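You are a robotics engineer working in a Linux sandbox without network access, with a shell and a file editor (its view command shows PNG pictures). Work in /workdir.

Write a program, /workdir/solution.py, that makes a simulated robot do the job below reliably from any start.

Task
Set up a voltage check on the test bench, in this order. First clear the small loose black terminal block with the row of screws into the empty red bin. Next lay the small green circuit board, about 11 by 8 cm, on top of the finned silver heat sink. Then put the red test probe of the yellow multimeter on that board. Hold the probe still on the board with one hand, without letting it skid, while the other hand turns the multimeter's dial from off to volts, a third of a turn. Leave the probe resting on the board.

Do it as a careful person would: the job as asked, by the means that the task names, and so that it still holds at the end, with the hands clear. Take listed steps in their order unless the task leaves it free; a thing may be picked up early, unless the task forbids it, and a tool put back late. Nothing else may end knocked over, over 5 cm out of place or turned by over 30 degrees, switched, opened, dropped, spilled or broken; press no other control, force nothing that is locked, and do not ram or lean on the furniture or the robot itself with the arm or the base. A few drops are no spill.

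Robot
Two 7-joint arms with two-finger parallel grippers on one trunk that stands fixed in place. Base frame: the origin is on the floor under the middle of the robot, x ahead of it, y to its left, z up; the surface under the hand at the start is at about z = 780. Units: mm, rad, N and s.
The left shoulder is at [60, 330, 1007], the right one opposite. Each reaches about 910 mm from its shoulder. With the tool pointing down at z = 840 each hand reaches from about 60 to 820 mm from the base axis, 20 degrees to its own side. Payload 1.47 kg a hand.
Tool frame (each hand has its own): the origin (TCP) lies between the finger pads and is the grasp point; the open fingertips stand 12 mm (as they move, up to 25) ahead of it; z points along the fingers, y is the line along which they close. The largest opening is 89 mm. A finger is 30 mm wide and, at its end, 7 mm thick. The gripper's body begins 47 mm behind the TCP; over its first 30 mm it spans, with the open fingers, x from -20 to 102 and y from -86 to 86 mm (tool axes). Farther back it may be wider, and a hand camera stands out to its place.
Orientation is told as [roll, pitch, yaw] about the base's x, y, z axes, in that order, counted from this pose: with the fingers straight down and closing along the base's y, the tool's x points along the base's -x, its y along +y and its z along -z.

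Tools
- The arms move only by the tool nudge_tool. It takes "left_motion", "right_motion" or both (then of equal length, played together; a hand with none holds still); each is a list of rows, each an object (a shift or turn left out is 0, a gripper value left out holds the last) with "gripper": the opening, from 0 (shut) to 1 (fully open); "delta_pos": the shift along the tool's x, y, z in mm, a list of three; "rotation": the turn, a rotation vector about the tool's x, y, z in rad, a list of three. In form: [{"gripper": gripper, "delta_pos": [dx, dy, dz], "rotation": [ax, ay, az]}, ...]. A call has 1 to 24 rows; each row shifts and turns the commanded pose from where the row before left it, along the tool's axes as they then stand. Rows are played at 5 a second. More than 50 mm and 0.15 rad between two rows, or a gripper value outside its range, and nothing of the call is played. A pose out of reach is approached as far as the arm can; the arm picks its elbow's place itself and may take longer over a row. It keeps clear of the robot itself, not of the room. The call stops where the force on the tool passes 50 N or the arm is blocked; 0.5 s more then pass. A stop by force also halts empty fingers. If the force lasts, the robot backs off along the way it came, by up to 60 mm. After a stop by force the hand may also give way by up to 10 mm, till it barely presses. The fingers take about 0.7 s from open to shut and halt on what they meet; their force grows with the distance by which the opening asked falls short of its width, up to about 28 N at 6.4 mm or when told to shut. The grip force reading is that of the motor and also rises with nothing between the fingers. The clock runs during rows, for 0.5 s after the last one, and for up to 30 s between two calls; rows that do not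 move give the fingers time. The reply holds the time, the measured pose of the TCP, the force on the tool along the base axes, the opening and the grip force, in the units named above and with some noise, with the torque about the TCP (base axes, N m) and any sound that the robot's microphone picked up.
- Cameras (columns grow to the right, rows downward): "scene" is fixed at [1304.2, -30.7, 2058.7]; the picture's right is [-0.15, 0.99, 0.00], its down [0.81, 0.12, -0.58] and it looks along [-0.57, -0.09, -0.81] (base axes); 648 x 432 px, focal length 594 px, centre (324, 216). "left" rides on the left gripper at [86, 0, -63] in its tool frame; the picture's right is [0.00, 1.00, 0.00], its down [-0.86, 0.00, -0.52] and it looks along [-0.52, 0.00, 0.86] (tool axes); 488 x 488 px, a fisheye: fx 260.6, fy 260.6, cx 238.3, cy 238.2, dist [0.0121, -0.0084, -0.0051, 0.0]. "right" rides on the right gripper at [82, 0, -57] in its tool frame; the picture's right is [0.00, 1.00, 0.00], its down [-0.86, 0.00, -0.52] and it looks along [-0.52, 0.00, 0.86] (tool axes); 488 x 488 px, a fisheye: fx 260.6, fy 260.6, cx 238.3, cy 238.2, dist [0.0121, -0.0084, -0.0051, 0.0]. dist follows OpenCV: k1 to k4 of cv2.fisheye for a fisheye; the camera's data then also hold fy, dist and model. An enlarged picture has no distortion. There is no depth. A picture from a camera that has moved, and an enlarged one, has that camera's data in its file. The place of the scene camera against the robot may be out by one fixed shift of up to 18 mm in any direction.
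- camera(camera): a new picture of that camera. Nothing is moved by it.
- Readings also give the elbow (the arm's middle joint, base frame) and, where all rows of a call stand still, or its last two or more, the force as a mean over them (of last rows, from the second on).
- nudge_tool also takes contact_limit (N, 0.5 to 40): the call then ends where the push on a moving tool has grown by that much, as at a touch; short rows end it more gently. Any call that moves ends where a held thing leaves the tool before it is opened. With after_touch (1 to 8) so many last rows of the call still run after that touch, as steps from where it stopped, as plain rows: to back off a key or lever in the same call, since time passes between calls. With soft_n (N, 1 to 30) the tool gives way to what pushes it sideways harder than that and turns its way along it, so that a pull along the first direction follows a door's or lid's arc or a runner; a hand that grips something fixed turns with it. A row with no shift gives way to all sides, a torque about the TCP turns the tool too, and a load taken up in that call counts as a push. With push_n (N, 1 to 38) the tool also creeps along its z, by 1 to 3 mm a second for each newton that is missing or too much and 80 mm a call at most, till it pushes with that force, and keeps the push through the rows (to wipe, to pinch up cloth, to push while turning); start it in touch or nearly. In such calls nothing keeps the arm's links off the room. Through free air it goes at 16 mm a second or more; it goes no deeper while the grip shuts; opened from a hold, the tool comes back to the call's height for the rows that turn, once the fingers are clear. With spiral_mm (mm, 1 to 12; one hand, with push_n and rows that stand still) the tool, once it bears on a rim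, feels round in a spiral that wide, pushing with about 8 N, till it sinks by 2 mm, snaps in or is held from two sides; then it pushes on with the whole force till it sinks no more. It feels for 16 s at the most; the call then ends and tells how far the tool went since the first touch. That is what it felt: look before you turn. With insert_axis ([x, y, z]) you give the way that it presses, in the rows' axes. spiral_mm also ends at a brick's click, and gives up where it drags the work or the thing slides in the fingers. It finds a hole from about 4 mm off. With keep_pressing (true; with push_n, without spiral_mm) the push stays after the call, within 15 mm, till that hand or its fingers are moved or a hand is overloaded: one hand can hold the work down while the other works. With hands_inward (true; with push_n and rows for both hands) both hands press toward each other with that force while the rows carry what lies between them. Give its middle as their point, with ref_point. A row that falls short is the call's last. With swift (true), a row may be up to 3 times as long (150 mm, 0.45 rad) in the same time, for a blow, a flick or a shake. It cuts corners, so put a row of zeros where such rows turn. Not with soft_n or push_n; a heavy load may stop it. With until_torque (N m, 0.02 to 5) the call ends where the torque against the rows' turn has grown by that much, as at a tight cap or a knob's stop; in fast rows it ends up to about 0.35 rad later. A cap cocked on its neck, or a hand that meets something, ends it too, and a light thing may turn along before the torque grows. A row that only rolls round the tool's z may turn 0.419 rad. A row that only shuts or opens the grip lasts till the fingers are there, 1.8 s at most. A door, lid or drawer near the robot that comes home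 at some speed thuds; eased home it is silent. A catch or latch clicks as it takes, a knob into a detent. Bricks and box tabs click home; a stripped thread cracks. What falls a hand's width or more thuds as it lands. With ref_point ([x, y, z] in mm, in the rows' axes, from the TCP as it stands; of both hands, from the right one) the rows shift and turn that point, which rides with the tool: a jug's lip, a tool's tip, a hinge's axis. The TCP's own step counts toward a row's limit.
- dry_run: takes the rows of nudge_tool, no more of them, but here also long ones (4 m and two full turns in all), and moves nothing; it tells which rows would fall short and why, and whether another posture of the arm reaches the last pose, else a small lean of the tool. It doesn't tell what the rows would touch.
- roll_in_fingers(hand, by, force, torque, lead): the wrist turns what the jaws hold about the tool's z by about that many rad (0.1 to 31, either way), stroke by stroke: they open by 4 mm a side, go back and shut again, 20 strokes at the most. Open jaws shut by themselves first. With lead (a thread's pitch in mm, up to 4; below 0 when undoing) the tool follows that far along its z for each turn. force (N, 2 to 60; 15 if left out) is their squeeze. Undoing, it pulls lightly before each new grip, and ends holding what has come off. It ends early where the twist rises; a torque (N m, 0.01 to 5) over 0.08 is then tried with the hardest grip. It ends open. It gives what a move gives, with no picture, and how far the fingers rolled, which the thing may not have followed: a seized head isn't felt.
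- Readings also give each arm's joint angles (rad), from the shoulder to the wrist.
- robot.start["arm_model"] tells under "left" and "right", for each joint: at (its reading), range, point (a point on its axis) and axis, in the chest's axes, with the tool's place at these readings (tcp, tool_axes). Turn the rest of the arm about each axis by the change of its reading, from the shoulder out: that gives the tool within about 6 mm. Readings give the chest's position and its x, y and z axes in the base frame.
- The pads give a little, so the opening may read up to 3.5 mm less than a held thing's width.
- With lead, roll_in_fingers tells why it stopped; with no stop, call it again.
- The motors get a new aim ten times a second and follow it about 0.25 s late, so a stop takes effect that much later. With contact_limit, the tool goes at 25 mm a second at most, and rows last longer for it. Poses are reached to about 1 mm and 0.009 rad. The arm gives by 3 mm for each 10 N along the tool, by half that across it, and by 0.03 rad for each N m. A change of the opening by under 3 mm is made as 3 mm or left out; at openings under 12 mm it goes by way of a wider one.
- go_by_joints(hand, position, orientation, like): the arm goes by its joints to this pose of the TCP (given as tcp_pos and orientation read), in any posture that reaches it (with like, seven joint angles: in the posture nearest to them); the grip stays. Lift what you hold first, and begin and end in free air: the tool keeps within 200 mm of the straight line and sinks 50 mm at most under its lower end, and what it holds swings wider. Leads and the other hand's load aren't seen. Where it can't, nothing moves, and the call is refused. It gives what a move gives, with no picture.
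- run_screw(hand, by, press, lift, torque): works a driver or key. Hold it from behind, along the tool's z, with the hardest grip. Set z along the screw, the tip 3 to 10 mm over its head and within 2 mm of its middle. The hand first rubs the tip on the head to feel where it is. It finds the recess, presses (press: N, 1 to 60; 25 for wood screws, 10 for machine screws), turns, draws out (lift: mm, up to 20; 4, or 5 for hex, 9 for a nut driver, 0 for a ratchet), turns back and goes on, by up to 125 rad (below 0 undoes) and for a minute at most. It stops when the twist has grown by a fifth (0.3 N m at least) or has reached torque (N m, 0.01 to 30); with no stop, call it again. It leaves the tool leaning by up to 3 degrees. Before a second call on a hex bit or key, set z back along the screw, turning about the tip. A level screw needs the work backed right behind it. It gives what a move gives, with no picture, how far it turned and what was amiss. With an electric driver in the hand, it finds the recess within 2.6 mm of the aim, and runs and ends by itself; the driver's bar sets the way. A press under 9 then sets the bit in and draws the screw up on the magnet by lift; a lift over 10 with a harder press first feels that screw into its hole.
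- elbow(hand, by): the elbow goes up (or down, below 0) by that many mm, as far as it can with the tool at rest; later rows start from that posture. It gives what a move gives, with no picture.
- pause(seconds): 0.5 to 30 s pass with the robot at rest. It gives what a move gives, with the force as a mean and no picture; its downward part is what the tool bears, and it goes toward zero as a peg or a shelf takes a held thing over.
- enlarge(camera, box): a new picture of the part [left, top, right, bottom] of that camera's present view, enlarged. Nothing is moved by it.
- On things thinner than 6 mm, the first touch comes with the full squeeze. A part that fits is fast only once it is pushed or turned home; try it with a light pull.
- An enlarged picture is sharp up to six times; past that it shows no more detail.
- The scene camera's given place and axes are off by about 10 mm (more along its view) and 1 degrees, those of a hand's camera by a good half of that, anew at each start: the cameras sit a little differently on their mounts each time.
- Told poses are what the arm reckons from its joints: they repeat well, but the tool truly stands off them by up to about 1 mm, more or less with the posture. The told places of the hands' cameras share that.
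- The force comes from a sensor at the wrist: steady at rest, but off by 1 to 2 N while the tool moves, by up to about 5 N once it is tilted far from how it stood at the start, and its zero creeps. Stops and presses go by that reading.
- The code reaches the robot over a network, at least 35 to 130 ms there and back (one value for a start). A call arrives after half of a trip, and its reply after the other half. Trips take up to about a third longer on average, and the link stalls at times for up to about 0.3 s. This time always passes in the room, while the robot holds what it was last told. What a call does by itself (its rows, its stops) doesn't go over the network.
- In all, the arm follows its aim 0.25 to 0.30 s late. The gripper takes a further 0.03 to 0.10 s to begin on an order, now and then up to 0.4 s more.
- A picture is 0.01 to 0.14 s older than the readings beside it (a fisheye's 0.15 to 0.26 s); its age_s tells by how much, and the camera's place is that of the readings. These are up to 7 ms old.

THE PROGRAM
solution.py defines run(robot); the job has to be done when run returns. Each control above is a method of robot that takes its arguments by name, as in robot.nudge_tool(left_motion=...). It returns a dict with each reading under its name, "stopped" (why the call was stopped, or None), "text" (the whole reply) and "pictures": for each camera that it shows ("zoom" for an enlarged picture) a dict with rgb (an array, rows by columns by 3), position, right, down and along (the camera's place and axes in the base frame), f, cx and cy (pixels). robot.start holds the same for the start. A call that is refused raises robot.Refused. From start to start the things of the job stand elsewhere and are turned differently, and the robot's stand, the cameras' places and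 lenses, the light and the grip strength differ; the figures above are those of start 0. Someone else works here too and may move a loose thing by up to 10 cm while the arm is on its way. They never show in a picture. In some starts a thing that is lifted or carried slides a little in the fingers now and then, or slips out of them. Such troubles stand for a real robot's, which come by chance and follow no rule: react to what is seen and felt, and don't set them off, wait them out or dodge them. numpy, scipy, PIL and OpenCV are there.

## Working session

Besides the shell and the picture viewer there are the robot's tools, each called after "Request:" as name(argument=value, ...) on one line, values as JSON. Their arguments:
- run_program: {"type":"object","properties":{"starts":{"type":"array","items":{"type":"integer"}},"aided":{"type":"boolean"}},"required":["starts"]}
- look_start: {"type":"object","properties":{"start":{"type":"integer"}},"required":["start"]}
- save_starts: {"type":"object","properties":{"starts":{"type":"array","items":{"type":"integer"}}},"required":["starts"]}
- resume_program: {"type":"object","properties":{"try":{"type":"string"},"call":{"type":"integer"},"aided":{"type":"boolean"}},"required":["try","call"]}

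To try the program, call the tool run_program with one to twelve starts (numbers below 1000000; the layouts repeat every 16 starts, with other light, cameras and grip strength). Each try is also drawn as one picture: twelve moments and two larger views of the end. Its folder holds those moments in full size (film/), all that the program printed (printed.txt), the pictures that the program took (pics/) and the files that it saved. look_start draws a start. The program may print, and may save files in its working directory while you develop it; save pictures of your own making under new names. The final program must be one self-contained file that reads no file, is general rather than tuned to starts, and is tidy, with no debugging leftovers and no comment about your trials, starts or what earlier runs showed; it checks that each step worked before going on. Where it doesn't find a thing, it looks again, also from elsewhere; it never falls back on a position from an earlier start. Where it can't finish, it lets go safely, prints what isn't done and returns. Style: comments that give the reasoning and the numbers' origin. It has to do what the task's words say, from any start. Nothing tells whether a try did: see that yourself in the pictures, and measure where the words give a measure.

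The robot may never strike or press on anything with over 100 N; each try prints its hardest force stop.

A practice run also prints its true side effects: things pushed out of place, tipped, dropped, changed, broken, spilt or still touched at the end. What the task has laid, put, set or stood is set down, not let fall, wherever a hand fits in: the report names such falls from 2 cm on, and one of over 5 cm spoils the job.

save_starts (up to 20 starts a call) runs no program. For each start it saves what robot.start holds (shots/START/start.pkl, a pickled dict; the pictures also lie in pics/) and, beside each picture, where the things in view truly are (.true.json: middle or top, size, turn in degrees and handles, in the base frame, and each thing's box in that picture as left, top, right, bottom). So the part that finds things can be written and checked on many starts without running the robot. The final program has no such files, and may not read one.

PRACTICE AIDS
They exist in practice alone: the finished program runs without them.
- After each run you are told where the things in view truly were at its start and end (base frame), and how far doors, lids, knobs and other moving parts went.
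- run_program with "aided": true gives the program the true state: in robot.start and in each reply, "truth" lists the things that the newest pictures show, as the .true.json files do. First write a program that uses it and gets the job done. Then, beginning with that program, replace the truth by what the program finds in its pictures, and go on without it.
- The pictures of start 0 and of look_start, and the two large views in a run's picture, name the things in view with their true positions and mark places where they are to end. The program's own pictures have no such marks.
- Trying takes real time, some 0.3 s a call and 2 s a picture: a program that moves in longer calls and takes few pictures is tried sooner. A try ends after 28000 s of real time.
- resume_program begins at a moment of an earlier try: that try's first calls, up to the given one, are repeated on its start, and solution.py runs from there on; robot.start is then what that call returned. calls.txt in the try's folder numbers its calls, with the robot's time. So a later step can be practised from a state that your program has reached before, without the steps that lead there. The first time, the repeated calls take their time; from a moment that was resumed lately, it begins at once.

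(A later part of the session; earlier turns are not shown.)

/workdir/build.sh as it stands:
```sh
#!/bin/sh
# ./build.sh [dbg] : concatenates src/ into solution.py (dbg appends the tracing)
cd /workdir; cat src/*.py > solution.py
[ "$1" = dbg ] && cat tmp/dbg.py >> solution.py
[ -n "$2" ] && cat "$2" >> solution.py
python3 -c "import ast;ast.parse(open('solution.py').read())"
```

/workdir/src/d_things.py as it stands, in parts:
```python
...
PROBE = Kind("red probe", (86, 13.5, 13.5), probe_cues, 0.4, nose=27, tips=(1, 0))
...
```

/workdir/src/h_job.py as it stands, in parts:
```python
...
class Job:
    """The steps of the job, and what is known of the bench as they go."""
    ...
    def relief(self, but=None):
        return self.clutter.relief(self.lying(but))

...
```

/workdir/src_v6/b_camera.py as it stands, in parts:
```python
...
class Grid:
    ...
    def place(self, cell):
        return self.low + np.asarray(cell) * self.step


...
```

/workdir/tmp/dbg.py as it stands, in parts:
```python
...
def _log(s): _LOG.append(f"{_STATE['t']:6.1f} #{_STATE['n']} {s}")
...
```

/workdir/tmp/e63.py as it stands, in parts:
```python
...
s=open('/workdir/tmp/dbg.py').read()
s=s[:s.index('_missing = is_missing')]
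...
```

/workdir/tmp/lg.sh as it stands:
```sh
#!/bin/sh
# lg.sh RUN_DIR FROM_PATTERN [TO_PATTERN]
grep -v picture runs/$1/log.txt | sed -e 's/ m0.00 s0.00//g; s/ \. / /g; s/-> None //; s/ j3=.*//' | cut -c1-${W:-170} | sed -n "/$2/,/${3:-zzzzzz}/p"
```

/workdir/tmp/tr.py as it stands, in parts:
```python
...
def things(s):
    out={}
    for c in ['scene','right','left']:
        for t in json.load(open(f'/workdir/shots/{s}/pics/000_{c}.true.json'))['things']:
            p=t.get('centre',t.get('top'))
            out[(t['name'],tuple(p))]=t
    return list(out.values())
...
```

```bash
cd /workdir && head -330 src/h_job.py
```

```text
# ----------------------------------------------------------------------------- the job

ATTEMPTS = 12  # for each step; a detour by the bench, a drag or a slip each use up one
GONE = 0.15  # the bare share that shows when the probe is 20 to 30 mm from where it should be
HOVER = 100.0  # a look from this far above a grip shows the thing whole, with 100 mm around it

# Between them, these poses (x, y, z, yaw, lean) show all that the hands reach, from all sides.
SURVEY = {"left": [(430, 150, 1040, 10, 15), (520, 40, 1020, 70, 15),
                   (660, 130, 1020, 165, 25), (520, 280, 1020, 260, 15)],
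          "right": [(420, -480, 1040, -35, 15), (430, -170, 1040, 0, 15),
                    (560, -200, 1020, -90, 15), (700, -340, 1020, -180, 25)]}
RESTS_ON = {BLOCK: (BIN, BOARD, SINK), BOARD: (SINK,), PROBE: (BOARD, SINK), BIN: (), SINK: (), METER: ()}
DIAL = Kind("dial", (39, 39, 24))  # stands on the meter's face
OFF = 120.0  # the dial's off mark lies a third of a turn anticlockwise from V
DRAG = 6.0  # N on a thing's top; the pads grip it better than the bench does
PRESS = 4.0  # N on the held probe: many times its lead's pull, and gentle on the board


def pointer_angle(view, meter):
    """Degrees from V, anticlockwise, of the white line on the dial; None if it doesn't show.
    The line runs from 3 to 15 mm off the dial's axis. Its own slant is the surer measure."""
    flat = Grid((-18, -18), (18, 18), 0.25)
    top = meter.world(flat.at(METER.size[2] + DIAL.size[2]) + (DIAL_OFFSET, 0, 0))
    light = cv2.GaussianBlur(view.sample(view.rgb.min(-1).astype(np.float32), top), (0, 0), 1.5)
    # Sheen on the knob is broad; the line is what an opening by 5 mm takes away.
    line = (light - ndimage.grey_opening(light, 21)) * (np.linalg.norm(flat.xy, axis=-1) < 17)
    blobs, count = ndimage.label(line > 0.5 * line.max())
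    points = flat.xy[blobs == 1 + np.argmax(ndimage.sum(line, blobs, range(1, count + 2)))]
    if len(points) < 50:
        return None
    spreads, axes = np.linalg.eigh(np.cov(points.T))
    outward = axes[:, 1] @ points.mean(0)
    if not (2.2 < np.sqrt(spreads[1]) < 5 and spreads[1] > 5 * spreads[0] and abs(outward) > 4):
        return None
    x, y = axes[:, 1] * np.sign(outward)
    return float(np.degrees(np.arctan2(y, x)))


def around(place, radius=140):
    """Where to seek a thing that was at this place: someone may have moved it by 100 mm."""
    return Grid(place[:2] - radius, place[:2] + radius, 2.5)


class Job:
    """The steps of the job, and what is known of the bench as they go."""

    def __init__(self, robot):
        self.robot = robot
        self.arms = self.left, self.right = Arm(robot, "left"), Arm(robot, "right")
        self.first_views = [arm.view(robot.start["pictures"][arm.hand]) for arm in self.arms]
        self.asides = cycle((0, 50, -50, 25, -25))
        self.things = {}
        self.clutter = None
        self.failed = []  # poses at which a hand didn't get hold
        self.dropped = set()  # kinds that left the hand without being set down
        self.at_volts = False

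    # ---- looking

    def survey(self):
        """Pictures of the whole bench from both hands. Each survey stands a little aside from the last."""
        views, aside = [], next(self.asides)
        for arm in self.arms:
            self.other(arm).park()
            arm.park()
            own = []
            for x, y, z, yaw, lean in SURVEY[arm.hand]:
                arm.go(Pose(np.array([x, y + aside, z], float), yaw, lean), opening=FULL_OPENING)
                own.append(arm.look())
            if not arm.calibrated:
                arm.calibrated = calibrate(own, Grid((300, -750), (950, 480), 1.25))
            views += own
        return views

    def get_bearings(self):
        """Calibrates the cameras, finds the job's things and maps what else is in the way."""
        for arm in self.arms:
            arm.unfold()
        views = self.survey()
        if not (self.left.calibrated and self.right.calibrated):
            raise Setback("a hand's camera doesn't show its fingers clearly")
        missing = [kind.name for kind in RESTS_ON if kind not in self.things and not self.discover(kind, views)]
        if missing:
            raise Setback("can't find the " + ", ".join(missing))
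        views, self.first_views = views + self.first_views, []
        self.clutter = Clutter(views)
        for view in views:
            self.clutter.carve(view, self.things.values())

    def ground(self, kind, place):
        """The height at which a thing of this kind would come to rest at that place."""
        return max([BENCH] + [thing.deck for base, thing in self.things.items()
                              if base in RESTS_ON[kind] and thing.covers(place, 0)])

    def spot(self, kind, views, grid):
        """Seeks a thing in the pictures, on the bench and on all that it may lie on; notes it if found."""
        known = [self.things[kind].foot[2]] if kind in self.things else []
        levels = {BENCH, *known, *(self.things[base].deck for base in RESTS_ON[kind] if base in self.things and known)}
        found = [thing for level in levels for thing in search(kind, views, grid, level)
                 if thing.match > kind.least and level in (self.ground(kind, thing.foot), *known)]
        if not found:
            return False
        new = best_first(found)[0]
        old = self.things.get(kind, new)
        if new.match < 0.6 and np.linalg.norm(new.foot - old.foot) < 15:  # half hidden, its ends may be mixed up
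            new = replace(new, heading=old.heading + wrap(new.heading - old.heading, 180))
        self.things[kind] = new
        return True

    def spot_fallen(self, kind, views, place):
        """The same for a thing that fell at that place. It may lean, or have tumbled some way off the bin's rim."""
        def fit(looks):
            free = search_fallen(looks, views, around(place, 220))
            ground = self.ground(kind, free.foot)
            if any(kind.tips) and (np.hypot(free.pitch, free.roll) > 8 or free.foot[2] > ground + 8):
                return free  # less than that may be the fit's error
            flat = refine(free.laid(ground), views)
            return flat if flat.match > free.match / 2 else free  # perched, as on the bin's rim

        thing = max((fit(looks) for looks in (kind, UPTURNED_BLOCK, TOPPLED_BLOCK) if looks == kind),
                    key=lambda thing: thing.match / thing.kind.least)
        if thing.match <= thing.kind.least:
            return False
        self.things[kind] = thing
        if thing.foot[2] == BENCH:
            self.dropped.discard(kind)  # flat on the bench, it needs no special care any more
        return True

    def spot_in_bin(self, views):
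        """The bin was empty, so anything black in it is the block, however it stands or leans; half the
        usual match will do. With its pose unknown, it is then left where it is."""
        home = self.things[BIN]
        thing = search_fallen(UPTURNED_BLOCK, views, around(home.foot, BIN.size[0] / 2))
        if thing.match <= thing.kind.least / 2 or not home.covers(thing.foot, -2 * BIN_WALL):
            return False
        self.things[BLOCK] = thing.laid(home.deck)
        self.dropped.discard(BLOCK)
        return True

    def discover(self, kind, views):
        """Seeks a thing all over the bench. Where no likeness is good enough from afar,
        a hand looks straight down on the best ones."""
        if self.spot(kind, views, AREA):
            return True
        for guess in search(kind, views, AREA, BENCH):
            arm = self.left if guess.foot[1] > 0 else self.right
            self.other(arm).park()
            arm.go(arm.overlooking(guess.foot, 180))
            if self.spot(kind, [arm.look()], around(guess.foot)):
                return True
        return False

    def find(self, kind, arm):
        """Finds a thing anew: from where the hand is, then from higher up and from several sides,
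        then all over the bench. One picture doesn't tell how a fallen thing lies."""
        self.things[kind] = replace(self.things[kind], match=0)
        last, views = self.things[kind].foot, []
        for twist in (None, arm.twist(arm.pose), 180, 90, 270):
            if twist is not None:
                self.travel(arm, arm.overlooking(last, twist))
            views.append(arm.look())
            if kind not in self.dropped and self.spot(kind, views[-1:], around(last)):
                break
            if arm.grip and twist is not None:
                raise Setback(f"can't see the {kind.name} past the {arm.grip.kind.name}")
        else:
            if not (self.spot_fallen(kind, views, last) or kind is BLOCK and self.spot_in_bin(views)):
                if self.other(arm).grip or not self.discover(kind, self.survey()):
                    raise Setback(f"can't find the {kind.name}")
                return self.things[kind]
        self.clutter.carve(views[-1], self.lying())
        if kind is PROBE:
            lead = lead_near(self.things[kind], views[-1], self.things[BIN], 80)
            self.things[kind] = replace(self.things[kind], lead=lead)
        return self.things[kind]

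    def confirm(self, kind, arm, hidden=0.0):
        """Whether a thing still is where it was, as far as the hand leaves it in sight and with
        that share of it `hidden` by other things. Where it shows well, its place is refined."""
        old = self.things[kind]
        new = refine(old, [arm.look()])
        same = (new.seen > 0.25 and new.likeness > (1 - hidden) * old.kind.least
                and np.linalg.norm(new.foot - old.foot) < 8 and abs(new.heading - old.heading) < 8)
        if same and new.seen > 0.6 and new.likeness > 0.75 * old.likeness:
            self.things[kind] = new
        return same

    def lying(self, but=None):
        """The known things that aren't in a hand."""
        held = [arm.grip.kind for arm in self.arms if arm.grip]
        return [thing for kind, thing in self.things.items() if kind is not but and kind not in held]

    def relief(self, but=None):
        return self.clutter.relief(self.lying(but))

    # ---- moving

    def other(self, arm):
        return self.right if arm is self.left else self.left

    def travel(self, arm, goal, opening=None):
        """Goes straight, but rises over what is in the way. A load goes just high enough to clear that
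        if it sags, so that it wouldn't fall far. The hand ends above the goal if anything is within
        6 mm there: that part has to be felt."""
        relief, start = self.relief(), arm.pose
        step, headroom = (25, arm.grip.sag) if arm.grip else (45, 35)
        last = round(arm.opening if opening is None else opening)
        goal = goal.moved(max(0, relief.depths(arm.shape(goal, last))[2]) * UP)
        way = [start] + arm.between(start, goal, step)
        widest = max(round(arm.opening), last)
        needed = [pose.place[2] + max(0, relief.depths(arm.shape(pose, widest))[-1] + headroom) for pose in way]
        needed = ndimage.maximum_filter1d(needed, 3)  # a row early and late, as the arm cuts corners
        heights = np.minimum(np.maximum.accumulate(needed), np.maximum.accumulate(needed[::-1])[::-1])
        arm.go(*(pose.at_height(z) for pose, z in zip(way, heights)), goal, opening=opening, step=step)

    def close_on(self, arm, grip, thing):
        """Lowers the open hand around a thing, feeling for what is in the way, and shuts it; returns its grip."""
        pose, normal = grip.taking(thing), thing.axes[:, 2]
        arm.go(pose.moved((arm.pose.place[2] - pose.place[2]) / normal[2] * normal))
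        if arm.feel(pose, 4):
            # The tips sink as they shut. They may shut above what they met, if 6 mm of them stay on the thing.
            sinking = tip_ahead(grip.width) - tip_ahead(grip.opening)
            grip = replace(grip, raised=(arm.pose.place - pose.place) @ normal + sinking)
            if grip.sole + grip.raised > thing.kind.size[2] - 6:
                raise Setback(f"the hand met something on its way down to the {thing.kind.name}")
            arm.go(grip.taking(thing))
        arm.set_fingers(0)
        # The opening can't tell of a lengthwise shift, which would later topple the probe off the board.
        if (not grip.holds_alone(arm.opening)
                or thing.kind is PROBE and bare_share(grip.load(arm.pose), arm.look()) > GONE):
            arm.set_fingers(grip.opening)
            raise Setback(f"the fingers didn't get the {thing.kind.name} as planned")
        return grip

    def take(self, arm, grip):
        """Grips a thing, after a last look from just above it."""
        kind = grip.kind
        thing = self.things[kind]
        self.failed.append(grip.taking(thing))  # till it has worked
        self.travel(arm, grip.taking(thing).moved((kind.size[2] + 25) * thing.axes[:, 2]), grip.opening)
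        if not self.confirm(kind, arm, hidden=0.4) and (kind is not PROBE or bare_share(thing, arm.last_view) > GONE):
            raise Setback(f"the {kind.name} isn't seen where it was")
        arm.grip = self.close_on(arm, grip, self.things[kind])
        self.failed.pop()

    def lift(self, arm):
        """Takes the load off its ground, and draws it out sideways if something overhangs it."""
        arm.go(arm.pose.moved(8 * UP), step=4)
        relief, start = self.relief(), arm.pose

        def cost(shift):
            end = start.moved(shift)
            brushing = max(relief.crowding(pose.hand(round(arm.opening))) for pose in arm.between(start, end, 10))
            return relief.crowding(outline(arm.grip.load(end)) + 20 * UP) + brushing + np.linalg.norm(shift) / 40

        if relief.depths(outline(arm.grip.load(start)) + 20 * UP)[1] > 0:
            shifts = [way * direction(heading) for way in range(20, 121, 20) for heading in range(0, 360, 20)]
            if arm.feel(start.moved(min([0 * UP] + shifts, key=cost)), 5):
                raise Setback(f"the {arm.grip.kind.name} is caught")

    def set_down(self, arm, goal):
        """Lowers the load onto its place till it is felt to bear, and only then lets go. One that has
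        tipped in the fingers is felt early, with one end; a firmer push brings it level again."""
        pose = arm.grip.pose(goal)
        self.travel(arm, pose.moved((arm.grip.sag + 12) * UP))
        touched = arm.feel(pose.moved(16 * UP), 4) or arm.feel(pose.moved(-8 * UP), 2)
        if arm.pose.place[2] > pose.place[2] + 10:
            touched = arm.feel(pose.moved(-8 * UP), 2, force=10)
        if not arm.grip.holds(arm.opening):
            raise Setback(f"the {goal.kind.name} slipped out")
        if not touched or arm.pose.place[2] > pose.place[2] + 22:  # it can't slide farther than the pads are long
            raise Setback(f"the {goal.kind.name} doesn't come to rest at the height it should")
        self.dropped.discard(goal.kind)
        self.let_go(arm)

    def let_go(self, arm):
        """Opens the hand, notes where its load should now lie, and rises to look at it."""
        grip, arm.grip = arm.grip, None
        thing = grip.load(arm.pose)
        self.things[grip.kind] = thing.laid(self.ground(grip.kind, thing.foot))
        arm.set_fingers(grip.release)
        arm.go(arm.pose.moved(30 * UP), step=10)
        arm.go(arm.pose.at_height(max(arm.pose.place[2], grip.pose(self.things[grip.kind]).place[2] + HOVER)))

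    def drag_clear(self, arm, kind):
        """Draws a thing out of a place where the fingers have no room for it; tells whether it did."""
        thing, relief = self.things[kind], self.relief(but=kind)
        tightness = best_picks([arm], thing, relief, self.failed)[0][0]
        if tightness < 6:  # less is within the margins of the map
            return False
        cost, start, shift = best_drag(arm, thing, relief, self.clutter.front_edge)
        if kind is PROBE and cost > 6:
            lead = lead_near(thing, arm.last_view, self.things[BIN], 150)
            cost, start, shift = best_pull(arm, thing, lead, relief, self.clutter.front_edge)
        if cost > tightness - 1:
            return False
        self.travel(arm, start.moved(25 * UP), 0)
        if not arm.feel(start.moved(-8 * UP), 2) or arm.pose.place[2] > start.place[2] + 12:
            raise Setback(f"the top of the {kind.name} isn't felt where it should be")
        arm.play([STILL] * 4 + arm.rows([arm.pose.moved(shift)], 6) + [STILL], push_n=DRAG)
        self.things[kind] = replace(thing, foot=thing.foot + shift)
        arm.go(arm.pose.moved(HOVER * UP))
        return True

    def recover(self, arm):
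        """After a setback: puts a load down on free bench, and gets the hand clear."""
        if arm.grip and arm.grip.holds(arm.opening):
            try:
                relief = self.relief()
                spots = [(price + np.linalg.norm(goal.foot - arm.pose.place) / 200, goal)
                         for price, goal in on_bench(self.things, arm.grip.kind, self.clutter.front_edge)]
                self.set_down(arm, rank_goals(arm, arm.grip, arm.pose, roomiest(spots, relief), relief)[0].goal)
            except Setback:
                if arm.grip and arm.grip.holds(arm.opening):
                    arm.feel(arm.pose.at_height(BENCH), 4)
        if arm.grip:
            self.dropped.add(arm.grip.kind)
            self.let_go(arm)
        elif arm.pose.place[2] < BENCH + 130:
            arm.go(arm.pose.at_height(BENCH + 130))

    # ---- putting one thing on another

    def first_workable(self, plans, thing):
        """The first of these plans that the robot itself finds within reach, or None."""
        for plan in plans:
            start, end = plan.grip.taking(thing), plan.grip.pose(plan.goal)
            self.other(plan.arm).park()
```

```bash
cd /workdir && tail -n +331 src/h_job.py; W=150 tmp/lg.sh 032_start345 TUCK | head -60
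```

```text
            if plan.arm.can_reach(start.moved(90 * UP), start, start.moved(90 * UP), end.moved(90 * UP), end):
                return plan
        return None

    def plan_move(self, kind, goals, arms):
        """Plans a move, and tells whether it is direct. Where no one grip suits both ends,
        it plans a stop on free bench instead."""
        thing, relief = self.things[kind], self.relief(but=kind)
        plan = self.first_workable(best_plans(arms, thing, goals(self.things), relief, self.failed), thing)
        bar = plan.cost - 2 if plan else np.inf  # both halves of the way have to be clearly better
        if bar > 3:
            stops = best_plans(arms, thing, on_bench(self.things, kind, self.clutter.front_edge), relief, self.failed)
            stop = self.first_workable([stop for stop in stops if stop.cost < bar], thing)
            if stop and any(onward.cost < bar for onward in
                            best_plans(self.arms, stop.goal, goals({**self.things, kind: stop.goal}), relief, ())):
                return stop, False
        if not plan:
            del self.things[kind]  # it may be a mere likeness, so it is sought anew
            self.clutter = None
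            raise Setback(f"no hand reaches the {kind.name}")
        return plan, True

    def vantage(self, arm, goal):
        """From where the camera sees the goal's base past the load: the bin from right above, the others from
        a board's length off. The board is best held back from the camera, the slim probe to one side."""
        above = arm.grip.pose(goal).moved((arm.grip.sag + 12) * UP)
        if goal.kind == BLOCK:  # whichever looks it has
            return above.moved((BIN.size[2] - BIN_FLOOR) * UP)

        def stop(turn):
            return above.moved(BOARD.size[0] * direction(above.yaw + turn))

        def cost(turn):
            if arm.grip.load(stop(turn)).foot[0] < min(goal.foot[0], self.clutter.front_edge + 70) - 1:
                return np.inf  # it could fall to the floor there
            detour = np.linalg.norm(stop(turn).place - arm.pose.place)
            return abs(abs(turn) - 90 * (goal.kind is PROBE)) / 30 + arm.strain(stop(turn)) + detour / 300

        return stop(min(range(-120, 121, 15), key=cost))

    def aim(self, arm, base, goals, goal):
        """Stops near the goal and checks its base; returns the goal as it is by then."""
        for _ in range(3):
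            old = self.things[base]
            self.travel(arm, self.vantage(arm, goal))
            if not self.confirm(base, arm):
                self.find(base, arm)
            new = self.things[base]
            if new.foot[2] != old.foot[2]:
                break
            if np.linalg.norm(new.foot - old.foot) < 20 and abs(wrap(new.heading - old.heading, base.period)) < 10:
                return replace(goal, foot=goal.foot + new.foot - old.foot)
            relief = self.relief()
            plan = rank_goals(arm, arm.grip, arm.pose, roomiest(goals(self.things), relief), relief)[0]
            if plan.cost > 6:
                break
            goal = plan.goal
        raise Setback(f"the {base.name} was moved to where this grip can't follow")

    def move(self, kind, base, goals):
        """Moves a thing onto or into its base, and looks where it has come to lie."""
        if not self.things[base].match:
            self.left.park()
            self.find(base, self.right)
        # The plan from afar tells from where to look; the plan after that look is the one to follow.
        plan, direct = self.plan_move(kind, goals, self.arms)
        for _ in range(3):
            arm, old = plan.arm, self.things[kind]
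            self.travel(arm, plan.grip.taking(old).moved(HOVER * UP), plan.grip.opening)
            moved = np.linalg.norm(self.find(kind, arm).foot - old.foot) > 15
            if self.settled(kind):
                return
            plan, direct = self.plan_move(kind, goals, self.arms if moved else [arm])
            if not moved:
                break
        arm = plan.arm
        # What fell into its place is set down anew, where the hand has room for that.
        if self.in_place(kind) and plan.cost > 4:
            self.dropped.discard(kind)
            return
        if self.drag_clear(arm, kind):
            return
        self.take(arm, plan.grip)
        self.lift(arm)
        self.set_down(arm, self.aim(arm, base, goals, plan.goal) if direct else plan.goal)
        if base is not SINK:  # which the board now hides
            self.find(base, arm)
        self.find(kind, arm)

    def in_place(self, kind):
        """Whether a thing was last seen, and not just supposed, where the job wants it."""
        thing, sink, board, probe = (self.things[key] for key in (kind, SINK, BOARD, PROBE))
        if kind is BLOCK:
            there = self.things[BIN].covers(thing.foot, -2 * BIN_WALL) and thing.top < self.things[BIN].top
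        elif kind is BOARD:
            # Once the probe is on it, a board that still lies on the sink is left alone.
            laden = probe.foot[2] >= board.top and board.covers(probe.foot, 0)
            there = thing.foot[2] == sink.top and (laden or np.linalg.norm((thing.foot - sink.foot)[:2]) < 15)
        else:
            there = thing.foot[2] == board.top and board.covers(thing.foot, -18)
        return there and thing.match > 0

    def settled(self, kind):
        """Whether a thing needs no more moving."""
        return bool(self.clutter) and self.in_place(kind) and kind not in self.dropped

    # ---- the voltage check

    def hold_probe(self, arm):
        """Grips the probe as it lies on the board, upright and clear of its lead."""
        self.other(arm).park()

        def best_grip():
            probe, relief = self.things[PROBE], self.relief(but=PROBE)

            def cost(grip):
                pose = grip.pose(probe)
                return (grip.price + grip.tangle(probe) + hand_cost(arm, pose, grip.opening, relief)
                        + abs(arm.yaw_change(arm.pose, pose)) / 250)

            return min((grip for grip in grips(PROBE) if not grip.lean and not grip.skew), key=cost)

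        first = best_grip()
        self.travel(arm, first.pose(self.things[PROBE]).moved(HOVER * UP), first.opening)
        self.find(PROBE, arm)
        if not self.in_place(PROBE):
            raise Setback("the probe has left the board")
        self.take(arm, best_grip())

    def probe_is_held(self, arm):
        """Whether that hand still has the probe, at the height of the board."""
        arm.reply = self.robot.pause(seconds=0.5)
        return arm.grip.holds(arm.opening) and abs(arm.grip.load(arm.pose).foot[2] - self.things[BOARD].top) < 4

    def read_dial(self, arm):
        """Looks at the meter from above; returns its dial, as a thing that points the way its
        white line does, and that line's angle from V. Glare is dodged by turning the hand."""
        for twist in (200, 160, 240, 120):
            old = self.things[METER]
            above = Pose(old.world((DIAL_OFFSET, 0, METER.size[2] + DIAL.size[2] + HOVER)), 0)
            self.travel(arm, replace(above, yaw=arm.bearing(above) + arm.side * twist), Grip(DIAL, 0).opening)
            meter = self.find(METER, arm)
            foot = meter.world((DIAL_OFFSET, 0, METER.size[2]))
            angle = pointer_angle(arm.look_closely(foot + DIAL.size[2] * UP), meter)
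            if angle is not None and np.linalg.norm(meter.foot - old.foot) < 30:
                return Thing(DIAL, foot, meter.heading + angle), angle
        raise Setback("can't read the dial")

    def dial_grip(self, arm, dial, turn):
        """The knob is round, so any grip will do whose whole turn is clear and within the wrist's range."""
        relief = self.relief()

        def cost(grip):
            start, end = grip.pose(dial), grip.pose(replace(dial, heading=dial.heading + turn))
            if abs(arm.yaw_change(start, end) - turn) > 1:
                return np.inf
            sweep = [start] + arm.between(start, end, np.inf, 20)
            return (max(hand_cost(arm, pose, grip.opening, relief) for pose in sweep)
                    + abs(arm.yaw_change(arm.pose, start)) / 250)

        return min((Grip(DIAL, heading) for heading in range(0, 360, 15)), key=cost)

    def turn_dial(self, arm):
        """Turns the dial from off till its line is seen to point at V, with the probe held all the while.
        A turn that was broken off begins again from off. The meter is loose and may turn along a little."""
        from_off = False
        for _ in range(6):
            dial, angle = self.read_dial(arm)
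            from_off = from_off or abs(angle - OFF) < 20
            if not self.probe_is_held(self.other(arm)):
                raise Setback("the probe isn't held any more")
            if from_off and abs(angle) < 5:
                return
            turn = (0 if from_off else OFF - 5) - angle
            grip = self.dial_grip(arm, dial, turn)
            self.travel(arm, grip.pose(dial).moved((DIAL.size[2] + 25) * UP), grip.opening)
            if not self.confirm(METER, arm):
                continue
            self.close_on(arm, grip, replace(dial, foot=self.things[METER].world((DIAL_OFFSET, 0, METER.size[2]))))
            try:
                arm.go(replace(arm.pose, yaw=arm.pose.yaw + turn))
            finally:
                arm.set_fingers(grip.opening)
        raise Setback("the dial doesn't settle at V")

    def switch_to_volts(self):
        """The hand on the board's side presses the probe down for as long as the other one is at the dial."""
        arm = self.right if self.things[BOARD].foot[1] < self.things[METER].foot[1] else self.left
        self.hold_probe(arm)
        resting = arm.pose
        try:
            if arm.play([STILL] * 10, push_n=PRESS, keep_pressing=True) or not self.probe_is_held(arm):
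                raise Setback("the probe doesn't bear on the board")
            self.turn_dial(self.other(arm))
            self.at_volts = True
        finally:
            # The press goes first, or the opening fingers would land on the board and drag it.
            # The arm's aim lies deeper than its reading by its give, 0.3 mm for each newton.
            arm.play(arm.rows([resting.moved(0.3 * PRESS * UP)], 1) + [STILL])
            self.let_go(arm)
        self.find(PROBE, arm)

    # ---- the whole

    def to_do(self):
        """The steps that aren't done, in their order, each with the way to do it."""
        steps = [("find the things on the bench", self.clutter, self.get_bearings),
                 ("put the terminal block into the bin", self.settled(BLOCK), lambda: self.move(BLOCK, BIN, in_bin)),
                 ("lay the board on the heat sink", self.settled(BOARD), lambda: self.move(BOARD, SINK, on_sink)),
                 ("leave the red probe on the board", self.settled(PROBE), lambda: self.move(PROBE, BOARD, on_board)),
                 ("turn the dial to volts while the probe is held", self.at_volts, self.switch_to_volts)]
        return [(name, step) for name, done, step in steps if not done]

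    def work(self):
        """Always tries the first step that isn't done, so what has come undone is done again."""
        tries = Counter()
        while self.to_do():
            name, step = self.to_do()[0]
            tries[name] += 1
            if tries[name] > ATTEMPTS:
                raise Setback(f"{ATTEMPTS} tries didn't {name}")
            try:
                step()
            except (Setback, self.robot.Refused) as setback:
                print("Setback:", setback)
                for arm in self.arms:
                    self.recover(arm)
                if tries[name] % 4 == 0:  # other things may have been shifted, which the map doesn't follow
                    self.clutter = None


def run(robot):
    job = Job(robot)
    try:
        job.work()
    except Exception as reason:  # whatever it is, the hands still have to let go and get clear
        print(f"Stopped: {reason!r}")
    for arm in job.arms:
        try:
            job.recover(arm)
            arm.park()
        except (Setback, robot.Refused) as reason:
            print(f"The {arm.hand} hand isn't home: {reason}")
    print("Not done: " + "; ".join(name for name, _ in job.to_do()) if job.to_do() else "Done.")
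  53.2 #22 TUCK probe(602,117,780,54) d -49 right G(t180 l0 s43 k0.0 o36)
  59.1 #25 find [probe right] -> probe(443,24,780,-4 m0.77 s1.00) TRUE [457, 23, 787] -3
  61.9 #27 confirm [probe right] -> True probe(442,23,780,-4 m0.74 s1.00)
  65.7 #29 feel [(399,26,807.8,176,-0) 4] -> False right at (400,26,807.7,176,0) o35.6 F[-0.3  0.2  0.2]
  67.2 #30 set_fingers [0] right at (400,26,807.8,176,0) o13.2 F[-0.3  0.1  0.2]
  67.2 #31 bare_share 0.00
  68.6 #32 lift [right] 
  76.3 #34 feel [(518,1,810.8,-126,-0) 5] -> False right at (520,3,814.8,-126,1) o12.9 F[-0.8 -0.6  6.4]
  77.7 #35 feel [(574,78,810.8,-126,-0) 5] -> True right at (525,11,813.8,-126,1) o12.9 F[-0.8 -0.3  0.9]
  79.0 #36 set_fingers [22] right at (525,12,813.8,-126,1) o22.1 F[-0.1  0.  -0.2]
  82.0 #38 set_fingers [0] right at (504,-16,820.7,-126,1) o0.0 F[0.1 0.1 0. ]
  85.0 #39 feel [(530,20,820.7,-126,1) 4] -> False right at (531,19,820.8,-126,1) o0.0 F[-0.1  0.  -0.1]
  90.9 #42 TUCKED
  93.8 #45 unfold [] left
  95.0 #46 unfold [] right
 116.9 #57 unfold [] left
 127.2 #65 get_bearings [] block(637,-251,780,141 m0.41 s1.00) board(669,-161,780,-0 m0.67 s1.00) probe(531,47,780,66 m0.69 s1.00) bin(580,-442,780,-8
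 127.2 #66 plan_move [probe [left right]] -> [P(2.7 right G(t180 l0 s43 k0 o36) probe(664,-156,800,-47)) True] 
 142.8 #68 find [probe right] -> probe(532,46,780,66 m0.83 s1.00) TRUE [537, 60, 787] 66
 142.8 #69 plan_move [probe [right]] -> [P(2.5 right G(t180 l0 s43 k0 o36) probe(664,-156,800,-47)) True] 
 142.8 #69 drag_clear [right probe] -> False 
 146.5 #71 confirm [probe right] -> True probe(531,47,780,66 m0.84 s1.00)
 150.2 #73 feel [(514,7,807.8,-114,-0) 4] -> False right at (514,6,806.9,-114,-0) o35.6 F[0.  0.2 0.2]
 151.6 #74 set_fingers [0] right at (514,6,806.9,-114,-0) o12.9 F[-0.1  0.1  0. ]
 151.6 #75 bare_share 0.00
 154.6 #77 feel [(498,-6,814.7,-114,-0) 5] -> False right at (499,-7,815.8,-114,-0) o12.9 F[0.1 0.6 0. ]
 154.6 #77 lift [right] 
 160.1 #79 confirm [board right] -> True board(669,-161,780,-0 m0.81 s1.00)
 160.1 #79 aim [right board probe(664,-156,800,-47)] -> probe(664,-156,800,-47) 
 160.1 #79 set_down probe(664,-156,800,-47) G(t180 l0 s43 k0 o36) sag 75 z 827.8
 166.7 #81 feel [(635,-124,843.8,133,-0) 4] -> False right at (635,-124,843.1,132,0) o13.2 F[-0.1  0.  -0.4]
 169.7 #82 feel [(635,-124,819.8,133,-0) 2] -> True right at (636,-124,826.9,133,0) o13.2 F[0.  0.1 0.6]
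 171.2 #83 set_fingers [36] right at (636,-124,826.9,133,0) o36.0 F[ 0.1 -0.2  0. ]
 173.8 #86 find [board right] -> board(672,-160,780,-1 m0.71 s1.00) TRUE [671, -160, 790] 0
 173.8 #87 find [probe right] -> probe(665,-156,800,-47 m0.85 s1.00) TRUE [675, -166, 807] -47
```

```bash
cd /workdir && cat tmp/dbg.py | head -80; cat > tmp/x_pull.py <<'EOF'


# ---- practice harness: probe step only, and the first attempt is always a pull by the lead
_to_do = Job.to_do
Job.to_do = lambda self: [s for s in _to_do(self) if "bench" in s[0] or "leave" in s[0]]
_best_drag, _best_picks, _pulled = best_drag, best_picks, []
_drag_clear = Job.drag_clear
def _forced(self, arm, kind):
    global best_drag, best_picks
    if kind is PROBE and not _pulled:
        _pulled.append(1)
        _log(f"TIGHT {_best_picks([arm], self.things[kind], self.relief(but=kind), self.failed)[0][0]:.1f}")
        best_drag = lambda *a: (99, None, None)
        best_picks = lambda *a: [(30, None, None)]
    try:
        return _drag_clear(self, arm, kind)
    finally:
        best_drag, best_picks = _best_drag, _best_picks
Job.drag_clear = _forced
_best_pull = best_pull
def best_pull(*a):
    r = _best_pull(*a); _log(f"PULL {r[0]:.1f} at {r[1] and r[1].place.round()} yaw {r[1] and r[1].yaw} shift {r[2]}"); return r
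EOF
./build.sh dbg tmp/x_pull.py && python3 -c "import solution"
```

```text
# ---- development only
import time as _time, json as _json, traceback as _tb, pickle as _pk
_run = run
_LOG = []
def _fmt(v):
    if isinstance(v, Thing):
        tilt = f" p{v.pitch:.0f} r{v.roll:.0f}" if v.pitch or v.roll else ""
        return f"{v.kind.name.split()[-1]}{'*' * (v.kind is UPTURNED_BLOCK) + '#' * (v.kind is TOPPLED_BLOCK)}({v.foot[0]:.0f},{v.foot[1]:.0f},{v.foot[2]:.0f},{wrap(v.heading):.0f}{tilt} m{v.match:.2f} s{v.seen:.2f})"
    if isinstance(v, Pose): return f"({v.place[0]:.0f},{v.place[1]:.0f},{v.place[2]:.1f},{wrap(v.yaw):.0f},{v.lean:.0f}" + (f",{v.roll:.0f})" if abs(v.roll) > 1.5 else ")")
    if isinstance(v, Grip): return f"G(t{v.turn} l{v.lean} s{v.shift} k{v.skew}{" slack" * (v.slack > 0)} o{v.opening:.0f})"
    if isinstance(v, Plan): return f"P({v.cost:.1f} {v.arm.hand} {_fmt(v.grip)} {_fmt(v.goal)})"
    if isinstance(v, Arm): return v.hand
    if isinstance(v, Kind): return v.name.split()[-1]
    if isinstance(v, (tuple, list)): return "[" + " ".join(_fmt(x) for x in v[:4]) + "]"
    if isinstance(v, (float, np.floating)): return f"{v:.1f}"
    if isinstance(v, (bool, np.bool_, int, str)) or v is None: return str(v)
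    return "."
_STATE = dict(n=0, t=0, pics=0, truth={})
_TN = {"terminal block": "terminal block", "circuit board": "control board", "red probe": "test probe", "heat sink": "heat sink", "multimeter": "multimeter", "red bin": "red reject bin"}
def _true(kind):
    t = _STATE["truth"].get(_TN[kind.name])
    return f"TRUE {t.get('centre', t.get('top'))} {t['yaw']}".replace(".0", "") if t else ""
def _log(s): _LOG.append(f"{_STATE['t']:6.1f} #{_STATE['n']} {s}")
def _trace(cls, name, extra=None):
    f = getattr(cls, name, None)
    if f is None: return
    def g(self, *a, **k):
        try: r = f(self, *a, **k)
        except Exception as e:
            _log(f"{name} {_fmt(a)} !! {e}"); raise
        _log(f"{name} {_fmt(a)} -> {_fmt(r)} {extra(self, a) if extra else ''}")
        return r
    setattr(cls, name, g)
for _n in ("plan_move", "drag_clear", "aim", "lift", "read_dial", "probe_is_held"): _trace(Job, _n)
_trace(Job, "find", lambda s, a: _true(a[0]))
_trace(Arm, "unfold", lambda s, a: s.hand)
_trace(Job, "confirm", lambda s, a: _fmt(_STATE.get("refined")))
_trace(Job, "get_bearings", lambda s, a: " ".join(_fmt(t) for t in s.things.values()))
for _n in ("feel", "set_fingers"): _trace(Arm, _n, lambda s, a: f"{s.hand} at {_fmt(s.pose)} o{s.opening:.1f} F{s.read('ft_force')} j3={s.read('joint angles')[2]:.1f}")
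_refine = refine
def refine(*a, **k):
    _STATE["refined"] = r = _refine(*a, **k); return r
_search_fallen = search_fallen
def search_fallen(kind, views, grid):
    t0 = _time.process_time(); r = _search_fallen(kind, views, grid)
    _log(f"fallen {_fmt(r)} {_true(kind)} cpu {_time.process_time() - t0:.0f}")
    _DUMP.append(dict(call="fallen", kind=kind.name, views=[v.index for v in views], grid=grid.low, found=_plain(r), truth=dict(_STATE["truth"])))
    return r
class _Spy:
    def __init__(self, robot): self._r = robot
    def __getattr__(self, n):
        f = getattr(self._r, n)
        if n in ("start", "Refused"): return f
        def g(**k):
            _STATE["n"] += 1
            r = f(**k); _STATE["t"] = r.get("t", _STATE["t"]) or _STATE["t"]
            if n in ("camera", "enlarge"):
                _STATE["pics"] += 1; _log(f"picture {_STATE['pics']} {n} {k.get('camera')}")
                for t in r.get("truth") or []:
                    if not (t["name"] == "test probe" and t.get("yaw") == -85): _STATE["truth"][t["name"]] = t
            if r.get("stopped") and "changed by as much" not in r["stopped"]: _log("STOP " + r["stopped"])
            if n == "dry_run" and "fall short" in r["text"]: _log("DRY " + r["text"][:200])
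            for line in r["text"].splitlines():
                if "sound" in line.lower() or "heard" in line.lower(): _log("SOUND " + line[:150])
            return r
        return g
_DUMP, _VIEWS = [], []
def _plain(t): return (t.kind.name, t.foot, t.heading, t.pitch, t.roll, t.match, t.seen, t.lead)
_view = Arm.view
def _keep_view(self, picture, *a):
    v = _view(self, picture, *a); v.index = len(_VIEWS)
    _VIEWS.append(dict(n=_STATE["n"], hand=self.hand, pic={k: x for k, x in picture.items() if k != "rgb"}, png=cv2.imencode(".png", v.rgb)[1], mount=v.mount, tcp=v.tcp, R=v.tool_axes, opening=v.opening, load=v.load and _plain(v.load), grip=self.grip and {**{k: x for k, x in vars(self.grip).items() if k in Grip.__dataclass_fields__}, "kind": self.grip.kind.name}, truth=dict(_STATE["truth"])))
    return v
Arm.view = _keep_view
def _dumping(name):
    f = getattr(Job, name)
    def g(self, kind, *a, **k):
        try: return f(self, kind, *a, **k)
```

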